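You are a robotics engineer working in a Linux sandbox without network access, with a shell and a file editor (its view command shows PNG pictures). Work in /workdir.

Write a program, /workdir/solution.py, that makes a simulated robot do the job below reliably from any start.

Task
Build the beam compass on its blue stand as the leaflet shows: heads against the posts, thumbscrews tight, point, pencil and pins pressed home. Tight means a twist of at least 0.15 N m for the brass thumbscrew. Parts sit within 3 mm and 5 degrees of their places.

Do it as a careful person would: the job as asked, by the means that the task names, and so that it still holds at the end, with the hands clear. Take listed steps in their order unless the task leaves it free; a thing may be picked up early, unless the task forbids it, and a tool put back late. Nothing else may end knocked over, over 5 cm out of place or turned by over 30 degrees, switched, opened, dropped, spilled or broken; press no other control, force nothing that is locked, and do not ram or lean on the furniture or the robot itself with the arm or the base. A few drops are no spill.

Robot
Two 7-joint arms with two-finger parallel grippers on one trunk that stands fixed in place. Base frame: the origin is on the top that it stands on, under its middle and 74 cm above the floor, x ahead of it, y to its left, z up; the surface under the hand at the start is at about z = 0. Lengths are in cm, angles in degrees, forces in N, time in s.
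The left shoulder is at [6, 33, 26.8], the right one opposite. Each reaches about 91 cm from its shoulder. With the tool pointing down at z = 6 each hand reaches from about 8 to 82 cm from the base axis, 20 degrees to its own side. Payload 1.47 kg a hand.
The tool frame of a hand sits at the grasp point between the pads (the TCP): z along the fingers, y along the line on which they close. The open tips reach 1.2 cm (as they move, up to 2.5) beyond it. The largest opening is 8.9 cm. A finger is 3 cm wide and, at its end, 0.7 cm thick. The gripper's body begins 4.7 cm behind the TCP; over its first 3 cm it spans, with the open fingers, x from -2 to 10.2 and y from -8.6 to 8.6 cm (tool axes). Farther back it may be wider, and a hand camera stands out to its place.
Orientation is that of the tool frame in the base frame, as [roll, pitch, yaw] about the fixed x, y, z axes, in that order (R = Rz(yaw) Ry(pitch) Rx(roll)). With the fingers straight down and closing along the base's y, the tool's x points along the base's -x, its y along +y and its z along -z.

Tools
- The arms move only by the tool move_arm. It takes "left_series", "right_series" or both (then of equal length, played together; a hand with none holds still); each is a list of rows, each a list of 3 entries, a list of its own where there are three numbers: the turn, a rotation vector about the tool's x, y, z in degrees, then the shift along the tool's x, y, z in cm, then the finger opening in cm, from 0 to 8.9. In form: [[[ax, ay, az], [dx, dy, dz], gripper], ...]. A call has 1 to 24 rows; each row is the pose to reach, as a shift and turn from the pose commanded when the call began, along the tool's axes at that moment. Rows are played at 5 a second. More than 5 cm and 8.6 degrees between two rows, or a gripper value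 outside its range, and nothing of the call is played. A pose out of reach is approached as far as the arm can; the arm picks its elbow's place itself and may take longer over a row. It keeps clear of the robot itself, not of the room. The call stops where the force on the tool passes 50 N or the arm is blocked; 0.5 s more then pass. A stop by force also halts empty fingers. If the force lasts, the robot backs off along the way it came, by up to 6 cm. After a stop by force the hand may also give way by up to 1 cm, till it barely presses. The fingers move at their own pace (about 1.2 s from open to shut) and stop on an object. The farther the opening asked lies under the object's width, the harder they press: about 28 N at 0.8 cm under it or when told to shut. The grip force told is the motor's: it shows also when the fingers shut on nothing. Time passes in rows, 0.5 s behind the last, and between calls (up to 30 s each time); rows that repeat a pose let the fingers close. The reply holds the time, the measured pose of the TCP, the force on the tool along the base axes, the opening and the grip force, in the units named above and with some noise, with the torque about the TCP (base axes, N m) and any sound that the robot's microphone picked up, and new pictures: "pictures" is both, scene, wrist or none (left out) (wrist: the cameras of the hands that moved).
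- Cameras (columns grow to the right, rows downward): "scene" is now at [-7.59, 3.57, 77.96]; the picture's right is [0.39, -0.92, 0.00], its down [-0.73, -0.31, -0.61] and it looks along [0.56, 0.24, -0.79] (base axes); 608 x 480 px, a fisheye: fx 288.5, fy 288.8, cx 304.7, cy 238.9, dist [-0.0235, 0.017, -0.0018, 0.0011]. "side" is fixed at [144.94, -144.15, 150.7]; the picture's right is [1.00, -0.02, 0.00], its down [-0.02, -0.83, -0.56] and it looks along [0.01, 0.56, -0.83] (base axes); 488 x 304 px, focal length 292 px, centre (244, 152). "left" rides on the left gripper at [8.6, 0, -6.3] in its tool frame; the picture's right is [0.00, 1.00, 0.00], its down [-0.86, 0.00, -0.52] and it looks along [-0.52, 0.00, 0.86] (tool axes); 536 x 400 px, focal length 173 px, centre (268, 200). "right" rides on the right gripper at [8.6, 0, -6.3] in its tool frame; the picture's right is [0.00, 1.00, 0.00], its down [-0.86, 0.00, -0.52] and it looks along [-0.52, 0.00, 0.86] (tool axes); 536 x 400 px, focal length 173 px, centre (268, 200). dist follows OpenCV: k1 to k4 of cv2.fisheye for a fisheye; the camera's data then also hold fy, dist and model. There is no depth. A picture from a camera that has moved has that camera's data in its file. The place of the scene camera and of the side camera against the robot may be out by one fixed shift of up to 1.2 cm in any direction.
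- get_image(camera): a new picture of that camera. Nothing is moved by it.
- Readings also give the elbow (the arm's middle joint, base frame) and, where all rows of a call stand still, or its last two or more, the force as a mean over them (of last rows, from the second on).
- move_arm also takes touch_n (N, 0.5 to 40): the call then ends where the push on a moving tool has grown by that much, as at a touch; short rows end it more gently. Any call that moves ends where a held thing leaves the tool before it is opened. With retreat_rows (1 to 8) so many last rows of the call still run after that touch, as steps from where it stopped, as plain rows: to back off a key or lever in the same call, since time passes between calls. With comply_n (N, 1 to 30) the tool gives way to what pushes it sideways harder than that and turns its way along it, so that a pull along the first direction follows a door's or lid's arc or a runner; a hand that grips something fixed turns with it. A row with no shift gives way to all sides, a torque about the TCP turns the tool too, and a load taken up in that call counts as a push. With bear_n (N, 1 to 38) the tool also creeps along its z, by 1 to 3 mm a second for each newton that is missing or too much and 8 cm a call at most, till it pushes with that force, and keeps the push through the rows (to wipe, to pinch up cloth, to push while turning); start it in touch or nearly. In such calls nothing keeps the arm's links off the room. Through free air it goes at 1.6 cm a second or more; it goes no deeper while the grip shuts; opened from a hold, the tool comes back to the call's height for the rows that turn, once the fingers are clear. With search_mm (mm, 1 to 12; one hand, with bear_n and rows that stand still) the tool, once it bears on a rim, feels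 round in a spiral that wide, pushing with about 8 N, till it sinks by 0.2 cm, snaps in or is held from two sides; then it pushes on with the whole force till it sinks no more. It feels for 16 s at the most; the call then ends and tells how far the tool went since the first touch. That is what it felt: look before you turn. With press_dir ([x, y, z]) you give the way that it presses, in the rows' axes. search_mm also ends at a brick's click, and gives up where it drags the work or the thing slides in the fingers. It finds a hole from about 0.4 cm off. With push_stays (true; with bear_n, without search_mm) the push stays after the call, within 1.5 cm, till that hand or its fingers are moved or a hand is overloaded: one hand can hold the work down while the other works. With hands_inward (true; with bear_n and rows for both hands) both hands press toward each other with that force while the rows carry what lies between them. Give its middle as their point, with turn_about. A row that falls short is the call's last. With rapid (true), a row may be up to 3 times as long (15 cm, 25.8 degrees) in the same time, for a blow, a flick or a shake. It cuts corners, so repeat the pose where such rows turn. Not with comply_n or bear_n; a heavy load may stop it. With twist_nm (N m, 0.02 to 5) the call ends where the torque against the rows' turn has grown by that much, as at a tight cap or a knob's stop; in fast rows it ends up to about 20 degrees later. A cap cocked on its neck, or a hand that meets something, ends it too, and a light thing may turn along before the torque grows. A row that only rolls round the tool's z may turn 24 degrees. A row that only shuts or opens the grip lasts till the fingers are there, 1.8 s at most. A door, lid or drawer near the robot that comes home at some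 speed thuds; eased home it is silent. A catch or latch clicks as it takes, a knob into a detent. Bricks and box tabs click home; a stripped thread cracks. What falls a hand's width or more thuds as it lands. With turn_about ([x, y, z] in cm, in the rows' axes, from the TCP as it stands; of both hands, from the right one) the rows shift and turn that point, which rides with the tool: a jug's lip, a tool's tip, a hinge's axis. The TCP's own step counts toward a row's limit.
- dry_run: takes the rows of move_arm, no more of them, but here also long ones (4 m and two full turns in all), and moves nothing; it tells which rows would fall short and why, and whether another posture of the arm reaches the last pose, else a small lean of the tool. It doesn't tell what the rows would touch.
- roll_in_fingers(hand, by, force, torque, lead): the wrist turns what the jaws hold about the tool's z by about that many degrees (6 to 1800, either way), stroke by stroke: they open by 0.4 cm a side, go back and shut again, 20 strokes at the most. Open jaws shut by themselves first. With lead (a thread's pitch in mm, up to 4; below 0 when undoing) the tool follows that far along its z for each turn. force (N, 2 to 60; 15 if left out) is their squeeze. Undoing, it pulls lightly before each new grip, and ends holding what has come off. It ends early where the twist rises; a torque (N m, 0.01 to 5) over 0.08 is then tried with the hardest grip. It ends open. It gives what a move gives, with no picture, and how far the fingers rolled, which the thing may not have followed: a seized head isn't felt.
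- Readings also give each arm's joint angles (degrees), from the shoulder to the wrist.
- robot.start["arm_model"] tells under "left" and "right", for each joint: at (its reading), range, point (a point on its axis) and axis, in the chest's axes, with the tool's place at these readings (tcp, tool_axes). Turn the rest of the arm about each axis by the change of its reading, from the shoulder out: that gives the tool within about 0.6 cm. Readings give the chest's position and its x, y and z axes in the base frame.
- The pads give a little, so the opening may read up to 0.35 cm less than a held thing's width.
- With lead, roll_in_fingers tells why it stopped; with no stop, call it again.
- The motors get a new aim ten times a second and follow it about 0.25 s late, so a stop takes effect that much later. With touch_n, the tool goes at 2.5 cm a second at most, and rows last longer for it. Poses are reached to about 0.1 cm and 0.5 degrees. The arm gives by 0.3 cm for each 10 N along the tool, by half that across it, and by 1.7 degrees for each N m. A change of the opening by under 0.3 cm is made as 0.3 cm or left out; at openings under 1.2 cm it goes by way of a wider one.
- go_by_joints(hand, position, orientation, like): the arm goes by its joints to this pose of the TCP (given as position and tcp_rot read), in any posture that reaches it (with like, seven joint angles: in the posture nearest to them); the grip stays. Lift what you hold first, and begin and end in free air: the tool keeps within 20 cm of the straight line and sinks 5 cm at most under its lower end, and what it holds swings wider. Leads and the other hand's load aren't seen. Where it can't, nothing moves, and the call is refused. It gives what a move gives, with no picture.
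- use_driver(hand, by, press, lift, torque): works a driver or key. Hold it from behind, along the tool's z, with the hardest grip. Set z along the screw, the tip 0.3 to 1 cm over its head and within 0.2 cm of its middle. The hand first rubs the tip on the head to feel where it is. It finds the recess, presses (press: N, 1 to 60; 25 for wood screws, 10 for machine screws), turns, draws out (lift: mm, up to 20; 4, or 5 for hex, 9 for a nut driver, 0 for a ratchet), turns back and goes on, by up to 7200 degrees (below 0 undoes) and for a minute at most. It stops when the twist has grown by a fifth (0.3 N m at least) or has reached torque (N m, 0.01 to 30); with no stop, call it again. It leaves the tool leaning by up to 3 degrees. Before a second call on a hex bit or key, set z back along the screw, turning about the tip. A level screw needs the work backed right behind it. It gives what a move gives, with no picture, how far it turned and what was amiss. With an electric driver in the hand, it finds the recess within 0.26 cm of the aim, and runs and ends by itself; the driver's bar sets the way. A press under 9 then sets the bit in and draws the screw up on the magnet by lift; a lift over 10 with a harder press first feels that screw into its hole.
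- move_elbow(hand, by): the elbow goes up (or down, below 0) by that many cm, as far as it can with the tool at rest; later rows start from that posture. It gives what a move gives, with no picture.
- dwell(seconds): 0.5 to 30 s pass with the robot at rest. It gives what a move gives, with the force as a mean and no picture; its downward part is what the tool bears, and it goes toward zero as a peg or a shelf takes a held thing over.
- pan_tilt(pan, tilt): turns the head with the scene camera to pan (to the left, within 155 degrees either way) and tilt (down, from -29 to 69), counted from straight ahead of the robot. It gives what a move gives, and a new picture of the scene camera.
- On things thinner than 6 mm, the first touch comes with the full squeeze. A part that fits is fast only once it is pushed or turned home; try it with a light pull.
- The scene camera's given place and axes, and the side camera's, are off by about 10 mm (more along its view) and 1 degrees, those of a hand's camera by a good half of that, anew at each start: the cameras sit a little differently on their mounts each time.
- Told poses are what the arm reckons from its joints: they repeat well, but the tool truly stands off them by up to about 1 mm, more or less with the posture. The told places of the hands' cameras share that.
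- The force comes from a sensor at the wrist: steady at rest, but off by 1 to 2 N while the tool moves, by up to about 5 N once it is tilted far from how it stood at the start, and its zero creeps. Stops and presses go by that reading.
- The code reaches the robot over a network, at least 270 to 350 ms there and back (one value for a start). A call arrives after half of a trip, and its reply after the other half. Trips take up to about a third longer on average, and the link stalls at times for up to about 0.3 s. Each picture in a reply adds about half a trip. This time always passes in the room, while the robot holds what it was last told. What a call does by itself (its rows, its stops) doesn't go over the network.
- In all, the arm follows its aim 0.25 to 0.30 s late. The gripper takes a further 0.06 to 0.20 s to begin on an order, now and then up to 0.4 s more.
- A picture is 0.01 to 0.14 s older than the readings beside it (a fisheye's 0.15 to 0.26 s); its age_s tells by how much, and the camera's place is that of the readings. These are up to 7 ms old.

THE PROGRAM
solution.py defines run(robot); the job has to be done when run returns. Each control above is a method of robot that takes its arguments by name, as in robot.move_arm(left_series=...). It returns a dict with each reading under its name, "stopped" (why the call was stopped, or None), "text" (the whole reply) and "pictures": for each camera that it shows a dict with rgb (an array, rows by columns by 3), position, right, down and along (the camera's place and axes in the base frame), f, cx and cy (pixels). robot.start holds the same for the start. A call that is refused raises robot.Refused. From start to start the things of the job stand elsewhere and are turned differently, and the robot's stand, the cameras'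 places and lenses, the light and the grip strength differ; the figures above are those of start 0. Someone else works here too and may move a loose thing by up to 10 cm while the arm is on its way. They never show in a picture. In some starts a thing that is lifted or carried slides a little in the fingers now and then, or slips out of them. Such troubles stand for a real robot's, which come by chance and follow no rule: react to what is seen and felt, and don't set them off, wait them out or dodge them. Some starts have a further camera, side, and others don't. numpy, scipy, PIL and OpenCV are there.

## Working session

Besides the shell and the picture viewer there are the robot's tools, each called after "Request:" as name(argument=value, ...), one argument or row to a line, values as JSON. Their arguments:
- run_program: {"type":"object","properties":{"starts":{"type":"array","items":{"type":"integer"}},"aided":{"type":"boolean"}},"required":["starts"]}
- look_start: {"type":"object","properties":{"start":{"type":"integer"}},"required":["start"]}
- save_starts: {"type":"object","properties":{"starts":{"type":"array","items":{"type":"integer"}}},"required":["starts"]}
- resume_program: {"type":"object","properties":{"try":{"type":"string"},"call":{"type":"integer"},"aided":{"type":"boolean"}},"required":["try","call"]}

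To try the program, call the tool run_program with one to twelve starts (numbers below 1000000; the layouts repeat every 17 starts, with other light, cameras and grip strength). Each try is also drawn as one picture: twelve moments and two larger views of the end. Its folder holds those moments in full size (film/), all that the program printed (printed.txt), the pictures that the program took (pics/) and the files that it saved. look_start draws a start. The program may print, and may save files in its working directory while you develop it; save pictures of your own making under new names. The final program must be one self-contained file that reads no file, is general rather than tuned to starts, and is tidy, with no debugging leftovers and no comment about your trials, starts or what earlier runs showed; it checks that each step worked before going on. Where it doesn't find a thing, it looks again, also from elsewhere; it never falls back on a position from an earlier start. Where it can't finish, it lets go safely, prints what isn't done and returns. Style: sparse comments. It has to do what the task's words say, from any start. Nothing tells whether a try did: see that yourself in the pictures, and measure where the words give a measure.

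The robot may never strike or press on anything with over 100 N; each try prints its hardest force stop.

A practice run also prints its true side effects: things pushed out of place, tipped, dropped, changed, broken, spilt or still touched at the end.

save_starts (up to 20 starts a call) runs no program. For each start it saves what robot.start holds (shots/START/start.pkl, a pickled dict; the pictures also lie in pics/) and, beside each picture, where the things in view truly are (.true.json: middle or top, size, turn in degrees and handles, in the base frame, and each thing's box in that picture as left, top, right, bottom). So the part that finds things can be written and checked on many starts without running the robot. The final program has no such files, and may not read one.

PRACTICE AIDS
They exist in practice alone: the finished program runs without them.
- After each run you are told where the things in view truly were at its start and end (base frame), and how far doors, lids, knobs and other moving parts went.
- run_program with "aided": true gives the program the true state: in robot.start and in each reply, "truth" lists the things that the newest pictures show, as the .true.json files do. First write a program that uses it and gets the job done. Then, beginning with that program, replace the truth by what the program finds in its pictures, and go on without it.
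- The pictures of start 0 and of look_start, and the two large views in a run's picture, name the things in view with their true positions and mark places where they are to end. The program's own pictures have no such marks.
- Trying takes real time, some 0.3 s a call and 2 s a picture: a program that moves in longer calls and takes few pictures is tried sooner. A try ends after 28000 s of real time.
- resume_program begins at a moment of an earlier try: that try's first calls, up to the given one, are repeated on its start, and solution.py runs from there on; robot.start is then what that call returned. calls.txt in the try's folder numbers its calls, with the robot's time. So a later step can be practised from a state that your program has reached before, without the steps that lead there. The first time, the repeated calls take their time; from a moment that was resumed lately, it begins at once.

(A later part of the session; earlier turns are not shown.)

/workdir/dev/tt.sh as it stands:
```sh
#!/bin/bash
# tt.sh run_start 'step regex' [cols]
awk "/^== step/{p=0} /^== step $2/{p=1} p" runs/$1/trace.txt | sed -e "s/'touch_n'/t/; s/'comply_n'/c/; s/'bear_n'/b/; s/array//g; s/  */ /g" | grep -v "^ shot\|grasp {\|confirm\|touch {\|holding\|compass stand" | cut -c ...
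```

Request:
run_program(
  starts=[48,110,136,109,127,111,17,103,104,105,114,101],
  aided=true,
)

```text
start 48: the program ran to its end; ended at 1956 s after 828 calls; force stops 0; side effects: none; picture: runs/059_start48/film.png
truly, at the start (base frame, cm): compass beam middle [55.5, 6.4, 1.8], turned 69.0 degrees; dark sliding head middle [30.9, -15.1, 2.7], turned 23.0 degrees; red sliding head middle [29.5, 32.0, 2.7], turned -133.0 degrees; brass thumbscrew middle [38.4, -22.3, 1.7], turned 42.0 degrees; steel centre point middle [48.5, -17.9, 4.9], turned 90.0 degrees; brass thumbscrew middle [39.8, 38.1, 1.7], turned 5.0 degrees; blue pencil stub middle [48.6, 28.0, 4.9], turned 90.0 degrees
truly, at the end (base frame, cm): compass beam middle [39.0, 5.1, 7.6], turned -90.0 degrees; dark sliding head middle [40.3, -5.4, 7.7], turned 89.0 degrees; red sliding head middle [40.3, 15.5, 7.7], turned 89.0 degrees; brass thumbscrew middle [39.1, -5.4, 10.6], turned 171.0 degrees; steel centre point middle [41.8, -5.5, 7.3], turned 171.0 degrees; black stop pin middle [39.1, -9.7, 8.7], turned 97.0 degrees; brass thumbscrew middle [39.1, 15.6, 10.6], turned -34.0 degrees; blue pencil stub middle [41.8, 15.5, 7.3], turned 31.0 degrees; black stop pin middle [39.1, 19.9, 8.7], turned 49.0 degrees; compass stand middle [39.5, 5.1, 4.6], turned 90.0 degrees; compass board middle [44.5, 5.0, 2.2], turned 90.0 degrees
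{np.str_('the right pin'): np.str_('carry'), np.str_('the left pin'): np.str_('carry')}
the right pin: sabotage
the right pin: it is not to be seen
the right pin: it is not to be seen
the right pin: it is not to be seen
the left pin: sabotage
The compass is built.

start 110: the program ran to its end; ended at 1781 s after 758 calls; force stops 0; side effects: none; picture: runs/059_start110/film.png
truly, at the start (base frame, cm): compass beam middle [54.0, 0.0, 2.7], turned 90.0 degrees; dark sliding head middle [33.0, -25.2, 2.7], turned -93.0 degrees; red sliding head middle [38.0, 22.1, 2.7], turned -148.0 degrees; brass thumbscrew middle [41.2, -32.1, 1.7], turned 18.0 degrees; steel centre point middle [48.5, -23.0, 4.9], turned 90.0 degrees; black stop pin middle [43.2, -39.4, 1.5], turned -96.0 degrees; brass thumbscrew middle [40.0, 39.5, 1.7], turned -140.0 degrees; blue pencil stub middle [48.6, 23.0, 4.9], turned 90.0 degrees; black stop pin middle [46.3, 38.3, 1.5], turned 132.0 degrees; compass stand middle [39.5, 0.0, 4.6], turned 90.0 degrees; compass leaflet middle [16.1, -2.3, 13.3], turned 91.0 degrees; compass board middle [44.5, 0.0, 2.2], turned 90.0 degrees
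truly, at the end (base frame, cm): compass beam middle [39.0, -0.1, 7.6], turned -90.0 degrees; dark sliding head middle [40.2, -10.6, 7.7], turned 89.0 degrees; red sliding head middle [40.3, 10.3, 7.7], turned 89.0 degrees; brass thumbscrew middle [39.1, -10.6, 10.6], turned -161.0 degrees; steel centre point middle [41.8, -10.7, 7.3], turned 138.0 degrees; black stop pin middle [39.0, -14.9, 8.7], turned 77.0 degrees; brass thumbscrew middle [39.2, 10.3, 10.6], turned -136.0 degrees; blue pencil stub middle [41.9, 10.3, 7.3], turned 19.0 degrees; black stop pin middle [39.1, 14.7, 8.7], turned 46.0 degrees
{np.str_('the red head'): np.str_('there'), np.str_('the right pin'): np.str_('there')}
the red head: sabotage
the right pin: sabotage
The compass is built.

start 136: the program ran to its end; ended at 1778 s after 832 calls; force stops 0; side effects: none; picture: runs/059_start136/film.png
truly, at the start (base frame, cm): compass beam middle [53.7, 2.5, 1.8], turned 69.0 degrees; dark sliding head middle [32.8, -14.5, 2.7], turned 43.0 degrees; red sliding head middle [30.1, 21.2, 2.7], turned 16.0 degrees; brass thumbscrew middle [33.1, -23.3, 1.7], turned -160.0 degrees; steel centre point middle [48.5, -17.9, 4.9], turned 90.0 degrees; black stop pin middle [48.1, -29.3, 1.5], turned 120.0 degrees; brass thumbscrew middle [38.5, 36.0, 3.0], turned 90.0 degrees; blue pencil stub middle [48.6, 28.0, 4.9], turned 90.0 degrees; black stop pin middle [43.8, 33.2, 1.5], turned 105.0 degrees; compass stand middle [39.5, 5.0, 4.6], turned 90.0 degrees; compass board middle [44.5, 5.0, 2.2], turned 90.0 degrees; compass leaflet middle [15.7, 2.4, 13.3], turned 89.0 degrees
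truly, at the end (base frame, cm): compass beam middle [39.0, 4.8, 7.6], turned -90.0 degrees; dark sliding head middle [40.2, -5.7, 7.7], turned 89.0 degrees; red sliding head middle [40.3, 15.3, 7.7], turned 89.0 degrees; brass thumbscrew middle [39.1, -5.6, 10.6], turned 164.0 degrees; steel centre point middle [41.8, -5.7, 7.3], turned 151.0 degrees; black stop pin middle [39.0, -10.0, 8.7], turned -75.0 degrees; brass thumbscrew middle [39.1, 15.3, 10.6], turned -91.0 degrees; blue pencil stub middle [41.8, 15.3, 7.3], turned 13.0 degrees; black stop pin middle [39.1, 19.6, 8.7], turned 104.0 degrees; compass stand middle [39.5, 4.9, 4.6], turned 90.0 degrees; compass board middle [44.5, 5.0, 2.2], turned 90.0 degrees
{np.str_('the right thumbscrew'): np.str_('carry'), np.str_('the dark head'): np.str_('there')}
the dark head: sabotage
the right thumbscrew: sabotage
the left thumbscrew: the left hand was stopped: stopped in row 4 (left hand): the held thing left the tool; the commanded pose is now the measured one
The compass is built.

start 109: the program ran to its end; ended at 1803 s after 771 calls; force stops 0; side effects: none; picture: runs/059_start109/film.png
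truly, at the start (base frame, cm): compass beam middle [51.7, 0.4, 2.4], turned 69.0 degrees; dark sliding head middle [28.7, -25.3, 2.7], turned 112.0 degrees; red sliding head middle [37.5, 20.1, 2.7], turned -81.0 degrees; brass thumbscrew middle [39.3, -37.9, 1.7], turned -145.0 degrees; steel centre point middle [48.5, -22.9, 4.9], turned 90.0 degrees; black stop pin middle [41.8, -29.2, 1.5], turned 123.0 degrees; brass thumbscrew middle [37.2, 28.5, 1.7], turned 130.0 degrees; blue pencil stub middle [48.6, 23.0, 4.9], turned 90.0 degrees; black stop pin middle [47.2, 29.7, 1.5], turned -94.0 degrees; compass stand middle [39.5, 0.0, 4.6], turned 90.0 degrees; compass board middle [44.5, 0.0, 2.2], turned 90.0 degrees; compass leaflet middle [16.2, 1.0, 13.3], turned 88.0 degrees
truly, at the end (base frame, cm): compass beam middle [39.0, -0.1, 7.6], turned -90.0 degrees; dark sliding head middle [40.2, -10.6, 7.7], turned 89.0 degrees; red sliding head middle [40.3, 10.4, 7.7], turned 89.0 degrees; brass thumbscrew middle [39.1, -10.6, 10.6], turned -154.0 degrees; steel centre point middle [41.8, -10.6, 7.3], turned 150.0 degrees; black stop pin middle [39.0, -14.9, 8.8], turned -104.0 degrees; brass thumbscrew middle [39.1, 10.4, 10.6], turned -127.0 degrees; blue pencil stub middle [41.8, 10.3, 7.3], turned -16.0 degrees; black stop pin middle [39.1, 14.7, 8.7], turned 13.0 degrees
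{np.str_('the pencil'): np.str_('carry'), np.str_('the dark head'): np.str_('there')}
the dark head: sabotage
the pencil: sabotage
The compass is built.

start 127: the program ran to its end; ended at 2387 s after 997 calls; force stops 0; side effects: none; picture: runs/059_start127/film.png
truly, at the start (base frame, cm): compass beam middle [54.0, 0.0, 2.7], turned 90.0 degrees; dark sliding head middle [33.0, -25.2, 2.7], turned -93.0 degrees; red sliding head middle [38.0, 22.1, 2.7], turned -148.0 degrees; brass thumbscrew middle [41.2, -32.1, 1.7], turned 18.0 degrees; steel centre point middle [48.5, -23.0, 4.9], turned 90.0 degrees; black stop pin middle [43.2, -39.4, 1.5], turned -96.0 degrees; brass thumbscrew middle [40.0, 39.5, 1.7], turned -140.0 degrees; blue pencil stub middle [48.6, 23.0, 4.9], turned 90.0 degrees; black stop pin middle [46.3, 38.3, 1.5], turned 132.0 degrees; compass stand middle [39.5, 0.0, 4.6], turned 90.0 degrees; compass board middle [44.5, 0.0, 2.2], turned 90.0 degrees; compass leaflet middle [16.1, -2.3, 13.3], turned 91.0 degrees
truly, at the end (base frame, cm): compass beam middle [39.1, -0.1, 7.6], turned -90.0 degrees; dark sliding head middle [40.3, -10.6, 7.7], turned 89.0 degrees; red sliding head middle [40.4, 10.4, 7.7], turned 89.0 degrees; brass thumbscrew middle [39.2, -10.6, 10.6], turned -153.0 degrees; steel centre point middle [41.9, -10.6, 7.3], turned -131.0 degrees; black stop pin middle [39.1, -14.9, 8.7], turned -77.0 degrees; brass thumbscrew middle [39.2, 10.4, 10.6], turned -159.0 degrees; blue pencil stub middle [41.9, 10.4, 7.3], turned 26.0 degrees; black stop pin middle [39.2, 14.7, 8.7], turned 43.0 degrees
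{np.str_('the left thumbscrew'): np.str_('carry'), np.str_('the point'): np.str_('there')}
the dark head: it no longer lies where it was seen
the dark head: the right arm was stopped: stopped (right hand): the held thing left the tool; the commanded pose is now the measured one
the dark head: the right arm was stopped: stopped (right hand): the held thing left the tool; the commanded pose is now the measured one
the left thumbscrew: sabotage
the point: sabotage
The compass is built.

start 111: the program ran to its end; ended at 1124 s after 421 calls; force stops 0; side effects: none; picture: runs/059_start111/film.png
truly, at the start (base frame, cm): compass beam middle [53.4, 1.4, 2.5], turned 101.0 degrees; dark sliding head middle [40.1, -20.0, 2.7], turned -66.0 degrees; red sliding head middle [45.0, 24.5, 2.7], turned 180.0 degrees; brass thumbscrew middle [38.4, -30.2, 1.7], turned -3.0 degrees; steel centre point middle [48.5, -17.9, 4.9], turned 90.0 degrees; black stop pin middle [47.1, -34.2, 1.5], turned -103.0 degrees; brass thumbscrew middle [44.9, 35.0, 1.7], turned 60.0 degrees; blue pencil stub middle [48.6, 28.0, 4.9], turned 90.0 degrees; compass leaflet middle [15.7, 0.0, 13.3], turned 90.0 degrees; compass stand middle [39.5, 5.0, 4.6], turned 90.0 degrees
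truly, at the end (base frame, cm): compass beam middle [39.1, 6.0, 8.5], turned 90.0 degrees; dark sliding head middle [40.1, -20.0, 2.7], turned -66.0 degrees; red sliding head middle [45.0, 24.5, 2.7], turned 180.0 degrees; brass thumbscrew middle [38.4, -30.2, 1.7], turned -3.0 degrees; steel centre point middle [48.5, -17.9, 4.9], turned 90.0 degrees; black stop pin middle [47.1, -34.2, 1.5], turned -103.0 degrees; brass thumbscrew middle [44.9, 35.0, 1.7], turned 60.0 degrees; compass stand middle [39.5, 5.0, 4.6], turned 90.0 degrees; compass board middle [44.5, 5.0, 2.2], turned 90.0 degrees
{np.str_('the beam'): np.str_('there'), np.str_('the right thumbscrew'): np.str_('there')}
the beam: sabotage
the beam: it no longer lies where it was seen
the beam: it no longer lies where it was seen
the beam: the fingers did not close on it
the beam: the fingers did not close on it
the beam: the fingers did not close on it
the beam: the fingers did not close on it
Not mounted: the beam, the dark head, the red head, the right thumbscrew, the left thumbscrew, the point, the pencil, the right pin, the left pin

start 17: the program ran to its end; ended at 7746 s after 3263 calls; force stops 0; side effects: none; picture: runs/059_start17/film.png
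truly, at the start (base frame, cm): compass beam middle [53.7, 2.5, 1.8], turned 69.0 degrees; dark sliding head middle [32.8, -14.5, 2.7], turned 43.0 degrees; red sliding head middle [30.1, 21.2, 2.7], turned 16.0 degrees; brass thumbscrew middle [33.1, -23.3, 1.7], turned -160.0 degrees; steel centre point middle [48.5, -17.9, 4.9], turned 90.0 degrees; black stop pin middle [48.1, -29.3, 1.5], turned 120.0 degrees; brass thumbscrew middle [38.5, 36.0, 3.0], turned 90.0 degrees; blue pencil stub middle [48.6, 28.0, 4.9], turned 90.0 degrees; black stop pin middle [43.8, 33.2, 1.5], turned 105.0 degrees; compass stand middle [39.5, 5.0, 4.6], turned 90.0 degrees; compass board middle [44.5, 5.0, 2.2], turned 90.0 degrees
truly, at the end (base frame, cm): compass beam middle [38.9, 4.9, 7.6], turned -90.0 degrees; dark sliding head middle [40.2, -5.6, 7.7], turned 89.0 degrees; red sliding head middle [40.2, 15.4, 7.7], turned 89.0 degrees; brass thumbscrew middle [39.0, -5.6, 10.6], turned 170.0 degrees; steel centre point middle [28.4, 2.3, 1.2], turned 146.0 degrees; black stop pin middle [48.1, -29.3, 1.5], turned 120.0 degrees; brass thumbscrew middle [39.0, 15.4, 10.6], turned -19.0 degrees; blue pencil stub middle [48.6, 28.0, 4.9], turned 90.0 degrees; black stop pin middle [43.8, 33.2, 1.5], turned 105.0 degrees; compass stand middle [39.5, 4.9, 4.6], turned 90.0 degrees; compass board middle [44.5, 5.0, 2.2], turned 90.0 degrees
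{np.str_('the point'): np.str_('there'), np.str_('the left thumbscrew'): np.str_('there')}
the left thumbscrew: sabotage
the point: sabotage
the point: no grip suits it
the point: no grip suits it
the point: it lies where the fingers do not get at it
the point: the fingers did not close on it
the point: the fingers did not close on it
the point: the fingers did not close on it
Not mounted: the point, the pencil, the right pin, the left pin

start 103: the program ran to its end; ended at 1741 s after 796 calls; force stops 0; side effects: none; picture: runs/059_start103/film.png
truly, at the start (base frame, cm): compass beam middle [51.8, 9.2, 1.8], turned -91.0 degrees; dark sliding head middle [34.0, -15.3, 2.7], turned -121.0 degrees; red sliding head middle [37.1, 28.4, 2.7], turned 96.0 degrees; brass thumbscrew middle [37.1, -31.1, 1.7], turned 146.0 degrees; steel centre point middle [48.5, -17.9, 4.9], turned 90.0 degrees; black stop pin middle [45.6, -23.3, 1.5], turned -165.0 degrees; brass thumbscrew middle [37.8, 44.0, 1.7], turned 168.0 degrees; blue pencil stub middle [48.6, 28.0, 4.9], turned 90.0 degrees; black stop pin middle [44.2, 43.7, 1.5], turned -150.0 degrees; compass leaflet middle [16.1, 3.4, 13.3], turned 88.0 degrees; compass stand middle [39.5, 5.0, 4.6], turned 90.0 degrees; compass board middle [44.5, 5.0, 2.2], turned 90.0 degrees
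truly, at the end (base frame, cm): compass beam middle [39.1, 4.9, 7.6], turned -90.0 degrees; dark sliding head middle [40.4, -5.6, 7.7], turned 89.0 degrees; red sliding head middle [40.4, 15.4, 7.7], turned 89.0 degrees; brass thumbscrew middle [39.2, -5.5, 10.6], turned -163.0 degrees; steel centre point middle [41.9, -5.6, 7.3], turned 153.0 degrees; black stop pin middle [39.2, -9.9, 8.7], turned -104.0 degrees; brass thumbscrew middle [39.2, 15.4, 10.6], turned 74.0 degrees; blue pencil stub middle [41.9, 15.4, 7.3], turned -138.0 degrees; black stop pin middle [39.1, 19.7, 8.7], turned -75.0 degrees; compass stand middle [39.6, 5.0, 4.6], turned 90.0 degrees; compass board middle [44.5, 5.0, 2.2], turned 90.0 degrees
{np.str_('the left thumbscrew'): np.str_('carry'), np.str_('the red head'): np.str_('there')}
the red head: sabotage
the left thumbscrew: sabotage
The compass is built.

start 104: the program ran to its end; ended at 1660 s after 767 calls; force stops 0; side effects: none; picture: runs/059_start104/film.png
truly, at the start (base frame, cm): compass beam middle [54.0, 5.0, 2.7], turned 90.0 degrees; dark sliding head middle [31.6, -18.9, 2.7], turned 110.0 degrees; red sliding head middle [30.9, 30.6, 2.7], turned 92.0 degrees; brass thumbscrew middle [33.7, -33.5, 1.7], turned 166.0 degrees; steel centre point middle [48.5, -17.9, 4.9], turned 90.0 degrees; black stop pin middle [41.4, -32.3, 1.5], turned -144.0 degrees; brass thumbscrew middle [37.3, 41.5, 1.7], turned 75.0 degrees; blue pencil stub middle [48.6, 28.0, 4.9], turned 90.0 degrees; black stop pin middle [47.6, 42.3, 1.5], turned -175.0 degrees; compass stand middle [39.5, 5.0, 4.6], turned 90.0 degrees; compass board middle [44.5, 5.0, 2.2], turned 90.0 degrees; compass leaflet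 middle [17.0, -1.1, 13.3], turned 91.0 degrees
truly, at the end (base frame, cm): compass beam middle [39.1, 5.0, 7.6], turned 90.0 degrees; dark sliding head middle [40.4, -5.5, 7.7], turned 89.0 degrees; red sliding head middle [40.4, 15.4, 7.7], turned 89.0 degrees; brass thumbscrew middle [39.1, -5.5, 10.6], turned -179.0 degrees; steel centre point middle [41.9, -5.6, 7.3], turned 162.0 degrees; black stop pin middle [39.1, -9.8, 8.7], turned -164.0 degrees; brass thumbscrew middle [39.2, 15.5, 10.6], turned -107.0 degrees; blue pencil stub middle [42.0, 15.4, 7.3], turned 32.0 degrees; black stop pin middle [39.2, 19.8, 8.7], turned 76.0 degrees; compass stand middle [39.7, 5.0, 4.6], turned 90.0 degrees; compass board middle [44.5, 5.0, 2.2], turned 90.0 degrees
{np.str_('the right pin'): np.str_('carry'), np.str_('the left pin'): np.str_('carry')}
the red head: it has slid in the fingers
the red head: it has slid in the fingers
the right pin: sabotage
the left pin: sabotage
The compass is built.

start 105: the program ran to its end; ended at 1703 s after 742 calls; force stops 0; side effects: none; picture: runs/059_start105/film.png
truly, at the start (base frame, cm): compass beam middle [52.3, 2.1, 2.4], turned -105.0 degrees; dark sliding head middle [33.3, -29.4, 2.7], turned -159.0 degrees; red sliding head middle [31.1, 26.9, 2.7], turned -14.0 degrees; brass thumbscrew middle [37.4, -37.7, 1.7], turned -13.0 degrees; steel centre point middle [48.5, -23.0, 4.9], turned 90.0 degrees; black stop pin middle [42.6, -37.2, 1.5], turned 170.0 degrees; brass thumbscrew middle [37.8, 35.2, 1.7], turned 116.0 degrees; blue pencil stub middle [48.6, 23.0, 4.9], turned 90.0 degrees; black stop pin middle [48.5, 34.7, 1.5], turned 127.0 degrees; compass stand middle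 [39.5, 0.0, 4.6], turned 90.0 degrees; compass board middle [44.5, 0.0, 2.2], turned 90.0 degrees; compass leaflet middle [16.4, -1.1, 13.3], turned 91.0 degrees
truly, at the end (base frame, cm): compass beam middle [39.1, -0.1, 7.6], turned 90.0 degrees; dark sliding head middle [40.3, -10.6, 7.7], turned 89.0 degrees; red sliding head middle [40.4, 10.4, 7.7], turned 89.0 degrees; brass thumbscrew middle [39.1, -10.5, 10.6], turned -42.0 degrees; steel centre point middle [41.8, -10.6, 7.3], turned 151.0 degrees; black stop pin middle [39.0, -14.9, 8.7], turned -106.0 degrees; brass thumbscrew middle [39.2, 10.5, 10.6], turned -110.0 degrees; blue pencil stub middle [41.9, 10.4, 7.3], turned 29.0 degrees; black stop pin middle [39.2, 14.7, 8.8], turned 75.0 degrees
{np.str_('the right thumbscrew'): np.str_('carry'), np.str_('the dark head'): np.str_('carry')}
the dark head: sabotage
the dark head: it no longer lies where it was seen
the right thumbscrew: sabotage
The compass is built.

start 114: the program ran to its end; ended at 1662 s after 743 calls; force stops 0; side effects: none; picture: runs/059_start114/film.png
truly, at the start (base frame, cm): compass beam middle [51.1, -9.5, 2.3], turned -102.0 degrees; dark sliding head middle [41.5, -25.6, 2.7], turned -72.0 degrees; red sliding head middle [31.2, 18.5, 2.7], turned 179.0 degrees; brass thumbscrew middle [40.6, -44.4, 1.7], turned -67.0 degrees; steel centre point middle [48.5, -28.0, 4.9], turned 90.0 degrees; black stop pin middle [44.3, -45.7, 1.5], turned 141.0 degrees; brass thumbscrew middle [39.9, 33.0, 1.7], turned 51.0 degrees; blue pencil stub middle [48.6, 18.0, 4.9], turned 90.0 degrees; black stop pin middle [44.3, 29.6, 1.5], turned 124.0 degrees; compass stand middle [39.5, -5.0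, 4.6], turned 90.0 degrees; compass board middle [44.5, -5.0, 2.2], turned 90.0 degrees; compass leaflet middle [16.2, 2.0, 13.3], turned 88.0 degrees
truly, at the end (base frame, cm): compass beam middle [39.1, -5.1, 7.6], turned -90.0 degrees; dark sliding head middle [40.2, -15.6, 7.7], turned 89.0 degrees; red sliding head middle [40.4, 5.4, 7.7], turned 88.0 degrees; brass thumbscrew middle [39.0, -15.5, 10.6], turned 163.0 degrees; steel centre point middle [41.8, -15.6, 7.3], turned 152.0 degrees; black stop pin middle [39.0, -19.9, 8.7], turned -104.0 degrees; brass thumbscrew middle [39.1, 5.4, 10.6], turned -107.0 degrees; blue pencil stub middle [41.9, 5.4, 7.3], turned 36.0 degrees; black stop pin middle [39.2, 9.7, 8.7], turned 70.0 degrees; compass stand middle [39.6, -5.0, 4.6], turned 90.0 degrees; compass board middle [44.5, -5.0, 2.2], turned 90.0 degrees
{np.str_('the pencil'): np.str_('carry'), np.str_('the beam'): np.str_('carry')}
the beam: sabotage
the pencil: sabotage
The compass is built.

start 101: the program ran to its end; ended at 1072 s after 406 calls; force stops 0; side effects: none; picture: runs/059_start101/film.png
truly, at the start (base frame, cm): compass beam middle [52.4, -1.2, 2.5], turned -110.0 degrees; dark sliding head middle [32.2, -33.2, 2.7], turned 102.0 degrees; red sliding head middle [34.9, 13.4, 2.7], turned 81.0 degrees; brass thumbscrew middle [34.3, -43.4, 1.7], turned -126.0 degrees; steel centre point middle [48.5, -28.0, 4.9], turned 90.0 degrees; black stop pin middle [47.0, -41.2, 1.5], turned 136.0 degrees; brass thumbscrew middle [35.3, 32.5, 1.7], turned 161.0 degrees; blue pencil stub middle [48.6, 18.0, 4.9], turned 90.0 degrees; black stop pin middle [43.8, 28.5, 1.5], turned -159.0 degrees; compass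 stand middle [39.5, -5.0, 4.6], turned 90.0 degrees; compass board middle [44.5, -5.0, 2.2], turned 90.0 degrees; compass leaflet middle [16.8, -1.6, 13.3], turned 91.0 degrees
truly, at the end (base frame, cm): compass beam middle [39.1, -4.9, 8.5], turned 90.0 degrees; dark sliding head middle [32.2, -33.2, 2.7], turned 102.0 degrees; red sliding head middle [34.9, 13.4, 2.7], turned 81.0 degrees; brass thumbscrew middle [34.3, -43.4, 1.7], turned -126.0 degrees; steel centre point middle [48.5, -28.0, 4.9], turned 90.0 degrees; black stop pin middle [47.0, -41.2, 1.5], turned 136.0 degrees; brass thumbscrew middle [35.3, 32.5, 1.7], turned 161.0 degrees; blue pencil stub middle [48.6, 18.0, 4.9], turned 90.0 degrees; black stop pin middle [43.8, 28.5, 1.5], turned -159.0 degrees; compass stand middle [39.5, -5.0, 4.6], turned 90.0 degrees; compass board middle [44.5, -5.0, 2.2], turned 90.0 degrees
{np.str_('the right thumbscrew'): np.str_('carry'), np.str_('the beam'): np.str_('there')}
the beam: sabotage
the beam: it no longer lies where it was seen
the beam: the fingers did not close on it
the beam: the fingers did not close on it
the beam: the fingers did not close on it
the beam: it no longer lies where it was seen
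the beam: the fingers did not close on it
Not mounted: the beam, the dark head, the red head, the right thumbscrew, the left thumbscrew, the point, the pencil, the right pin, the left pin
```

```bash
cd /workdir && dev/tt.sh 059_start111 'seat_beam' 200 | head -50; echo; dev/tt.sh 059_start101 'seat_beam' 200 | head -40
```

```text
== step seat_beam the beam t=46 cpu 21 real 134
 sight 0.62 0.62 0.49 beam [ 53.39 1.45 1.65 0.34 -3.65 -168.76] m=0.62 [14, 15] err [-0.02 0.09 0.05] tilt 2
 plan fetch the beam 1.5s cost 10 ('pick', ([53.37, 1.57, 4.42]), ([-179.99, 2.48, 101.2 ]), 'put z', ([ 0., 0., -1.]), 'x', ([-0., 1., 0.]), 'grip', ([0. , 0. , 2.84]))
 SABOTAGE the beam there [38.55 6.22 12.61]
!! the beam: sabotage
 sight 0.15 0.13 0.11 beam [ 65.4 63.58 0.35 0.14 3.57 -179.11] m=0.21 [18, 19] err [26.3 57.44 -7.25] tilt 55
 sight 0.51 red [45.13 23.29 0.97 -1.82 -1.22 89.93] m=0.51 [18, 19] err [0.07 0.05 0.06] tilt 0
 sight 0.62 0.11 0.10 thumbscrew [ 44.4 36.9 1.22 65.6 -51.31 87.75] m=0.62 [18, 19] err [-0.02 -0.06 0.11] tilt 74
 sight 0.43 0.08 0.08 pencil [48.46 27.97 0.92 -0.91 1.12 -2.05] m=0.43 [18, 19] err [-0.07 0.03 -0.02] tilt 1
 sight 0.66 0.21 0.17 0.17 stop pin [ 46.36 39.38 1.67 -115.42 -22.45 -115.06] m=0.66 [18, 19] err [-0.02 -0.01 0.17] tilt 90
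 sight 0.18 0.17 0.17 0.16 beam [ 28.63 -8.69 1.65 -127.15 -0.13 127.1 ] m=0.18 [20, 21, 22, 23] err [-11.37 -14.79 -6.85] tilt 55
 sight 0.52 0.52 0.13 0.13 beam [ 39.97 6.34 9.64 -0.02 -0.65 -179.89] m=0.52 [24] err [0.87 0.24 2.04] tilt 55
 sight 0.28 0.08 0.06 0.04 beam [ 39.61 4.01 8.41 -0.07 0.64 -179.71] m=0.28 [25, 26] err [ 0.52 -2.09 0.81] tilt 55
 sight 0.31 0.04 0.00 0.00 beam [ 39.59 3.81 8.53 -0.05 0.09 -179.85] m=0.31 [27, 28] err [ 0.49 -2.29 0.93] tilt 55
 sight 0.16 0.15 0.14 0.10 beam [ 26.58 24.82 3.56 69.22 -69.85 70.66] m=0.16 [29] err [-12.51 17.82 -4.94] tilt 55
 sight 0.12 0.09 0.08 0.04 beam [ 38.88 20.18 11.82 -122.21 17.69 123.06] m=0.20 [30] err [-1.1 14.27 3.32] tilt 55
 sight 0.29 0.27 0.19 0.17 beam [ 44.11 14.91 12.63 -178.87 3.02 -0.03] m=0.32 [31] err [5.01 8.83 3.23] tilt 55
 sight 0.27 0.26 0.15 0.14 beam [ 38.06 6.81 9.1 -126.79 0.44 -126.78] m=0.42 [32] err [-0.14 0.72 0.6 ] tilt 55
 sight 0.11 0.11 0.09 0.08 beam [ 38.8 33.93 12.15 -131.39 121.16 -1.78] m=0.18 [33] err [-0.27 27.83 2.75] tilt 55
 sight 0.18 0.15 0.08 0.08 beam [ 27.4 26.95 4.94 -127.26 127.03 -0.29] m=0.19 [34] err [-11.7 20.85 -4.46] tilt 55
 sight 0.27 0.15 0.14 0.13 beam [ 41.4 5.9 9.65 -122.77 -0.37 122.76] m=0.27 [35] err [ 1.4 -0.13 1.15] tilt 55
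 sight 0.45 0.41 0.35 0.21 beam [ 38.36 8.66 9.39 -0. -0.09 179.91] m=0.58 [36] err [-0.74 2.56 1.79] tilt 55
 sight 0.20 0.18 0.17 0.04 beam [ 38.78 1.6 9.68 -0. -4.32 -179.76] m=0.20 [37, 38] err [-0.32 -4.46 2.08] tilt 55
 sight 0.19 0.09 0.00 beam [ 38.72 4.01 9.43 0.01 -3.71 -179.79] m=0.19 [39, 40] err [-0.38 -2.05 1.83] tilt 55
 sight 0.51 0.51 0.42 0.37 beam [ 40.01 4.3 9.54 -0.01 -0.32 -179.9 ] m=0.51 [41] err [ 0.91 -1.8 1.94] tilt 55
 sight 0.30 0.18 0.16 0.00 beam [ 39.65 3.21 8.66 0.03 -0.22 179.9 ] m=0.30 [42, 43] err [ 0.55 -2.89 1.06] tilt 55
 sight 0.30 0.03 0.00 0.00 beam [ 39.58 3.09 8.48 0.03 -0.17 179.96] m=0.30 [44, 45] err [ 0.48 -3.01 0.88] tilt 55
 plan fetch the beam 1.1s cost 10 ('pick', ([39.59, 3.81, 11.37]), ([-179.97, -0.06, 90.15]), 'put z', ([ 0., 0., -1.]), 'x', ([0., 1., 0.]), 'grip', ([0. , 0. , 2.84]))
!! the beam: it no longer lies where it was seen
 sight 0.27 0.07 0.07 0.04 beam [ 44.05 5.89 2.95 126.31 1.78 126.36] m=0.27 [48, 49] err [ 5.85 -0.21 -5.55] tilt 55
 sight 0.56 red [44.97 23.27 0.95 -0.01 0.56 89.41] m=0.56 [48, 49] err [-0. 0.03 0.04] tilt 0
 sight 0.61 0.10 0.08 thumbscrew [ 44.39 36.94 1.16 65.64 -51.53 87.28] m=0.61 [48, 49] err [-0.03 -0.02 0.04] tilt 74
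 sight 0.42 0.12 0.07 pencil [48.5 28.01 0.81 -0.62 1. -0.1 ] m=0.42 [48, 49] err [-0.04 0.05 -0.13] tilt 1
 sight 0.66 0.29 0.16 0.15 stop pin [ 46.39 39.47 1.44 -115.7 -22.03 -115.3 ] m=0.66 [48, 49] err [ 0. 0.07 -0.06] tilt 90
 sight 0.29 0.10 0.00 0.00 beam [ 39.59 3.42 8.57 -0.03 -0.43 -179.94] m=0.29 [50, 51] err [ 0.49 -2.67 0.97] tilt 55
 sight 0.49 0.30 0.25 0.11 beam [ 40.02 6.3 9.79 -0.02 -2.92 -179.2 ] m=0.50 [52] err [0.92 0.23 2.19] tilt 55
 sight 0.31 0.06 0.06 0.03 beam [ 39.51 3.53 8.33 -0.05 0.02 -179.98] m=0.31 [53, 54] err [ 0.41 -2.57 0.73] tilt 55
 sight 0.30 0.01 0.00 beam [ 39.62 3.25 8.57 -0.03 -0.19 -179.93] m=0.30 [55, 56] err [ 0.52 -2.85 0.97] tilt 55
 sight 0.21 0.19 0.15 0.08 beam [ 27.47 23.94 3.21 71.63 -66.76 68.88] m=0.22 [57] err [-11.61 16.94 -5.29] tilt 55
 sight 0.21 0.19 0.18 0.16 beam [ 34.87 20.84 6.33 -124.06 8.56 124.21] m=0.23 [58] err [-5.13 14.85 -2.17] tilt 55
 sight 0.33 0.24 0.21 0.20 beam [ 40.74 9.08 8.64 126.72 0.4 -126.65] m=0.44 [59] err [0.74 2.96 0.14] tilt 55
 sight 0.41 0.15 0.15 0.10 beam [ 40.11 5.47 11.05 127.06 -0.09 -126.97] m=0.41 [60, 61] err [ 0.11 -0.64 2.55] tilt 55
 sight 0.37 0.19 0.07 0.06 beam [ 39.99 7.52 11.14 127.11 0.34 -127.02] m=0.37 [62, 63] err [-0.01 1.42 2.64] tilt 55
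 sight 0.18 0.17 0.15 0.14 beam [ 24.71 29.38 7.82 70.01 -68.8 69.98] m=0.24 [64] err [-14.38 22.38 -0.68] tilt 55
 sight 0.13 0.13 0.12 0.10 beam [ 26.64 29.46 7.29 -66.97 71.28 68.47] m=0.17 [65] err [-12.43 24.26 -1.21] tilt 55
 sight 0.18 0.14 0.08 0.08 beam [ 27.7 27.13 5.15 -127.03 127.49 -0.03] m=0.21 [66] err [-11.4 21.03 -4.25] tilt 55
 sight 0.15 0.15 0.13 0.11 beam [ 42.1 -12.95 7.35 178.27 -17.33 -0.13] m=0.16 [67] err [ 3. -19.06 -2.05] tilt 55
 sight 0.37 0.28 0.18 0.16 beam [ 38.36 4.4 9.38 -0. 0.02 179.91] m=0.56 [68] err [-0.74 -1.7 1.78] tilt 55
 sight 0.20 0.06 0.01 0.00 beam [ 38.78 4.07 9.53 -0. -2.41 -179.9 ] m=0.20 [69, 70] err [-0.32 -2.01 1.93] tilt 55
 sight 0.52 0.52 0.36 0.24 beam [ 39.99 5.73 9.84 0.02 -1.51 179.74] m=0.52 [71] err [ 0.89 -0.38 2.24] tilt 55

== step seat_beam the beam t=48 cpu 22 real 137
 sight 0.60 0.60 0.60 0.13 beam [ 52.25 -1.02 1.6 -0.5 -3.26 159.59] m=0.60 [14, 15] err [-0.16 0.15 0. ] tilt 2
 plan fetch the beam 0.7s cost 9 ('pick', ([52.22, -1.13, 4.38]), ([-179.94, -2.33, 69.62]), 'put z', ([ 0., 0., -1.]), 'x', ([ 0., -1., 0.]), 'grip', ([0. , 0. , 2.84]))
 SABOTAGE the beam there [38.37 -4.89 12.6 ]
!! the beam: sabotage
 sight 0.00 0.00 0.00 beam [ 66.21 58.38 -1.06 0.07 2.66 -179.15] m=0.24 [18, 19] err [27.11 63.36 -8.66] tilt 56
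 sight 0.64 0.64 red [33.62 13.69 0.98 -0.46 0.2 -9.64] m=0.64 [18, 19] err [-0.04 0.09 0.07] tilt 0
 sight 0.58 0.12 thumbscrew [ 34.32 34.41 1.37 74.27 -45.23 97.72] m=0.58 [18, 19] err [-0.05 0.11 0.23] tilt 74
 sight 0.47 0.12 pencil [48.36 17.96 0.91 -0.17 1.18 -1.91] m=0.47 [18, 19] err [-0.16 -0.03 -0.02] tilt 1
 sight 0.63 0.33 0.27 0.14 stop pin [ 44.04 27.58 1.59 -53.92 -77.86 -53.88] m=0.63 [18, 19] err [-0.14 0.1 0.09] tilt 90
 sight 0.20 0.08 0.08 0.02 beam [ 28.34 21.84 0.3 127.27 0.4 127.27] m=0.33 [20, 21, 22, 23] err [-9.86 26.74 -8.2 ] tilt 56
 sight 0.50 0.49 0.49 0.49 beam [ 39.64 -2.36 9.06 -0.01 -0.09 179.98] m=0.50 [24] err [0.54 2.53 1.46] tilt 56
 sight 0.30 0.18 0.11 0.08 beam [ 39.47 -4.27 8.62 0.02 0.19 179.92] m=0.30 [25, 26] err [0.37 0.64 1.02] tilt 56
 sight 0.29 0.09 0.09 0.00 beam [ 39.48 -4.04 8.67 -0.01 -0.54 -179.86] m=0.29 [27, 28] err [0.38 0.87 1.07] tilt 56
 sight 0.25 0.23 0.23 0.21 beam [12.13 20.86 3.92 -0.45 -0.45 91.68] m=0.26 [29] err [-26.98 25.76 -3.68] tilt 56
 sight 0.19 0.15 0.00 beam [ 38.11 10.55 9.85 -0.08 7.86 -177.34] m=0.28 [30] err [-0.99 15.37 2.24] tilt 56
 sight 0.30 0.29 0.26 0.20 beam [ 42.43 -15.06 9.82 123.99 1.37 -123.99] m=0.41 [31] err [ 2.43 -10.22 1.32] tilt 56
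 sight 0.08 0.05 0.05 0.05 beam [ 64.05 18.88 1.26 -125.35 2.01 125.33] m=0.09 [32] err [24.05 23.83 -7.24] tilt 56
 sight 0.17 0.14 0.10 0.09 beam [ 30.96 22.29 11.68 -179.2 -1.59 -0. ] m=0.26 [33] err [-8.14 27.21 2.28] tilt 56
 sight 0.26 0.23 0.23 0.21 beam [ 41.23 -4.34 10.15 -125.75 -3.2 125.9 ] m=0.26 [34] err [1.23 0.56 1.65] tilt 56
 sight 0.39 0.39 0.27 0.19 beam [ 26.39 -5.4 2.7 -0.03 1.88 -179.35] m=0.39 [35] err [-12.71 -0.52 -4.9 ] tilt 56
 sight 0.20 0.18 0.15 0.10 beam [ 28.21 11.8 0.43 -98.89 -0.62 149.84] m=0.22 [36, 37] err [-11.72 16.7 -7.71] tilt 56
 sight 0.21 0.10 0.02 0.00 beam [ 26.58 1.09 2.23 0.05 -4.84 179.49] m=0.23 [38, 39] err [-12.52 5.94 -5.37] tilt 56
 plan fetch the beam 1.3s cost 11 ('pick', ([39.47, -4.26, 11.46]), ([-179.99, 0.12, 89.92]), 'put z', ([ 0., 0., -1.]), 'x', ([0., 1., 0.]), 'grip', ([0. , 0. , 2.84]))
!! the beam: it no longer lies where it was seen
 sight 0.09 0.08 0.04 0.03 beam [ 62.85 -3.94 4.5 -177.47 -1.63 -0.01] m=0.09 [42, 43] err [23.75 1. -4.9 ] tilt 56
 sight 0.64 red [ 33.6 13.76 0.88 0.55 0.19 -10.2 ] m=0.64 [42, 43] err [-0.07 0.13 -0.02] tilt 0
 sight 0.58 0.10 thumbscrew [ 34.31 34.43 1.31 73.75 -44.82 98.3 ] m=0.58 [42, 43] err [-0.06 0.13 0.2 ] tilt 74
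 sight 0.39 pencil [48.52 18.01 0.89 -0.16 0.29 0.21] m=0.39 [42, 43] err [-0.06 0.02 -0.05] tilt 1
 sight 0.59 0.33 0.32 0.20 stop pin [ 44.1 27.62 1.62 -51.97 -78.71 -51.96] m=0.59 [42, 43] err [-0.12 0.12 0.12] tilt 90
 sight 0.29 0.16 0.08 0.00 beam [ 39.46 -4.15 8.45 -0.05 1.72 -179.99] m=0.29 [44, 45] err [0.36 0.73 0.85] tilt 56
 sight 0.53 0.53 0.52 0.52 beam [ 39.65 -4.81 9.05 -0.02 -1.12 -179.83] m=0.53 [46] err [0.55 0.11 1.45] tilt 56
 sight 0.30 0.17 0.00 0.00 beam [ 39.5 -4.83 8.6 0.04 0.02 179.9 ] m=0.30 [47, 48] err [0.4 0.07 1. ] tilt 56
 sight 0.29 0.17 0.08 0.00 beam [ 39.49 -4.86 8.55 0.02 -0.01 179.93] m=0.29 [49, 50] err [0.39 0.04 0.95] tilt 56
 sight 0.25 0.25 0.21 0.21 beam [15.38 20.36 3.07 0.77 0.81 91.13] m=0.25 [51] err [-23.71 25.26 -4.53] tilt 56
 sight 0.13 0.12 0.00 beam [ 34.68 8.37 9.67 -123.87 10.09 124.1 ] m=0.18 [52] err [-5.31 13.39 1.17] tilt 56
 sight 0.31 0.20 0.17 0.17 beam [ 39.82 -0.55 9.33 -127.2 1.21 -127.18] m=0.41 [53] err [1.62 4.35 0.83] tilt 56
 sight 0.31 0.31 0.30 0.30 beam [ 29.09 5.08 1.81 126.87 1.74 126.93] m=0.31 [54, 55] err [-9.11 9.99 -6.68] tilt 56
 sight 0.23 0.19 0.12 0.00 beam [ 44.97 5.18 3.76 -179.42 -0.9 -0. ] m=0.24 [56, 57] err [ 5.87 10.09 -5.64] tilt 56
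 sight 0.27 0.24 0.19 0.07 beam [ 37.36 20.71 7.83 179.1 2.22 0. ] m=0.32 [58] err [-1.74 25.59 -1.57] tilt 56
```

View /workdir/runs/059_start101/film.png

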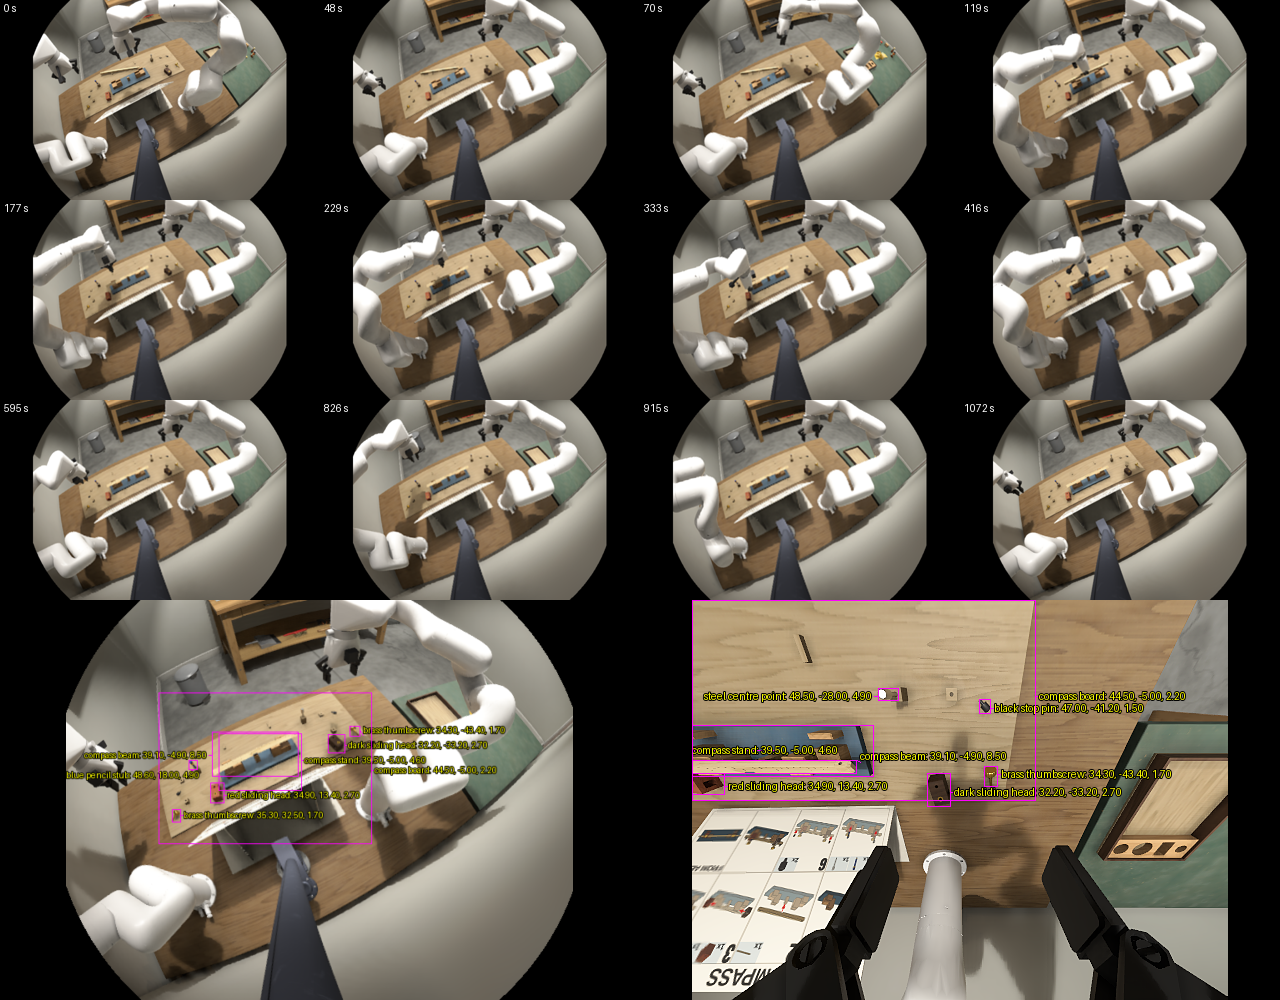

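```bash
cd /workdir && ls && wc -l src/*.py && cat dev/build.py && ls -d runs/* 2>/dev/null | tail -5
```

```text
d
d2
d3
d4
dev
pics
runs
shots
solution.py
src
start0
tab.py
v
  117 src/a_geom.py
  278 src/b_arm.py
  259 src/c_sight.py
  216 src/d_things.py
  318 src/e_hand.py
  380 src/f_job.py
 1568 total
import sys,glob
s=''.join(open(f).read() for f in sorted(glob.glob('/workdir/src/*.py')))
for extra in sys.argv[1:]: s+=open(f'/workdir/dev/{extra}.py').read()
open('/workdir/solution.py','w').write(s.rstrip()+'\n'); compile(s,'solution.py','exec'); print(len(s.splitlines()),'lines')
runs/059_start114
runs/059_start127
runs/059_start136
runs/059_start17
runs/059_start48
```

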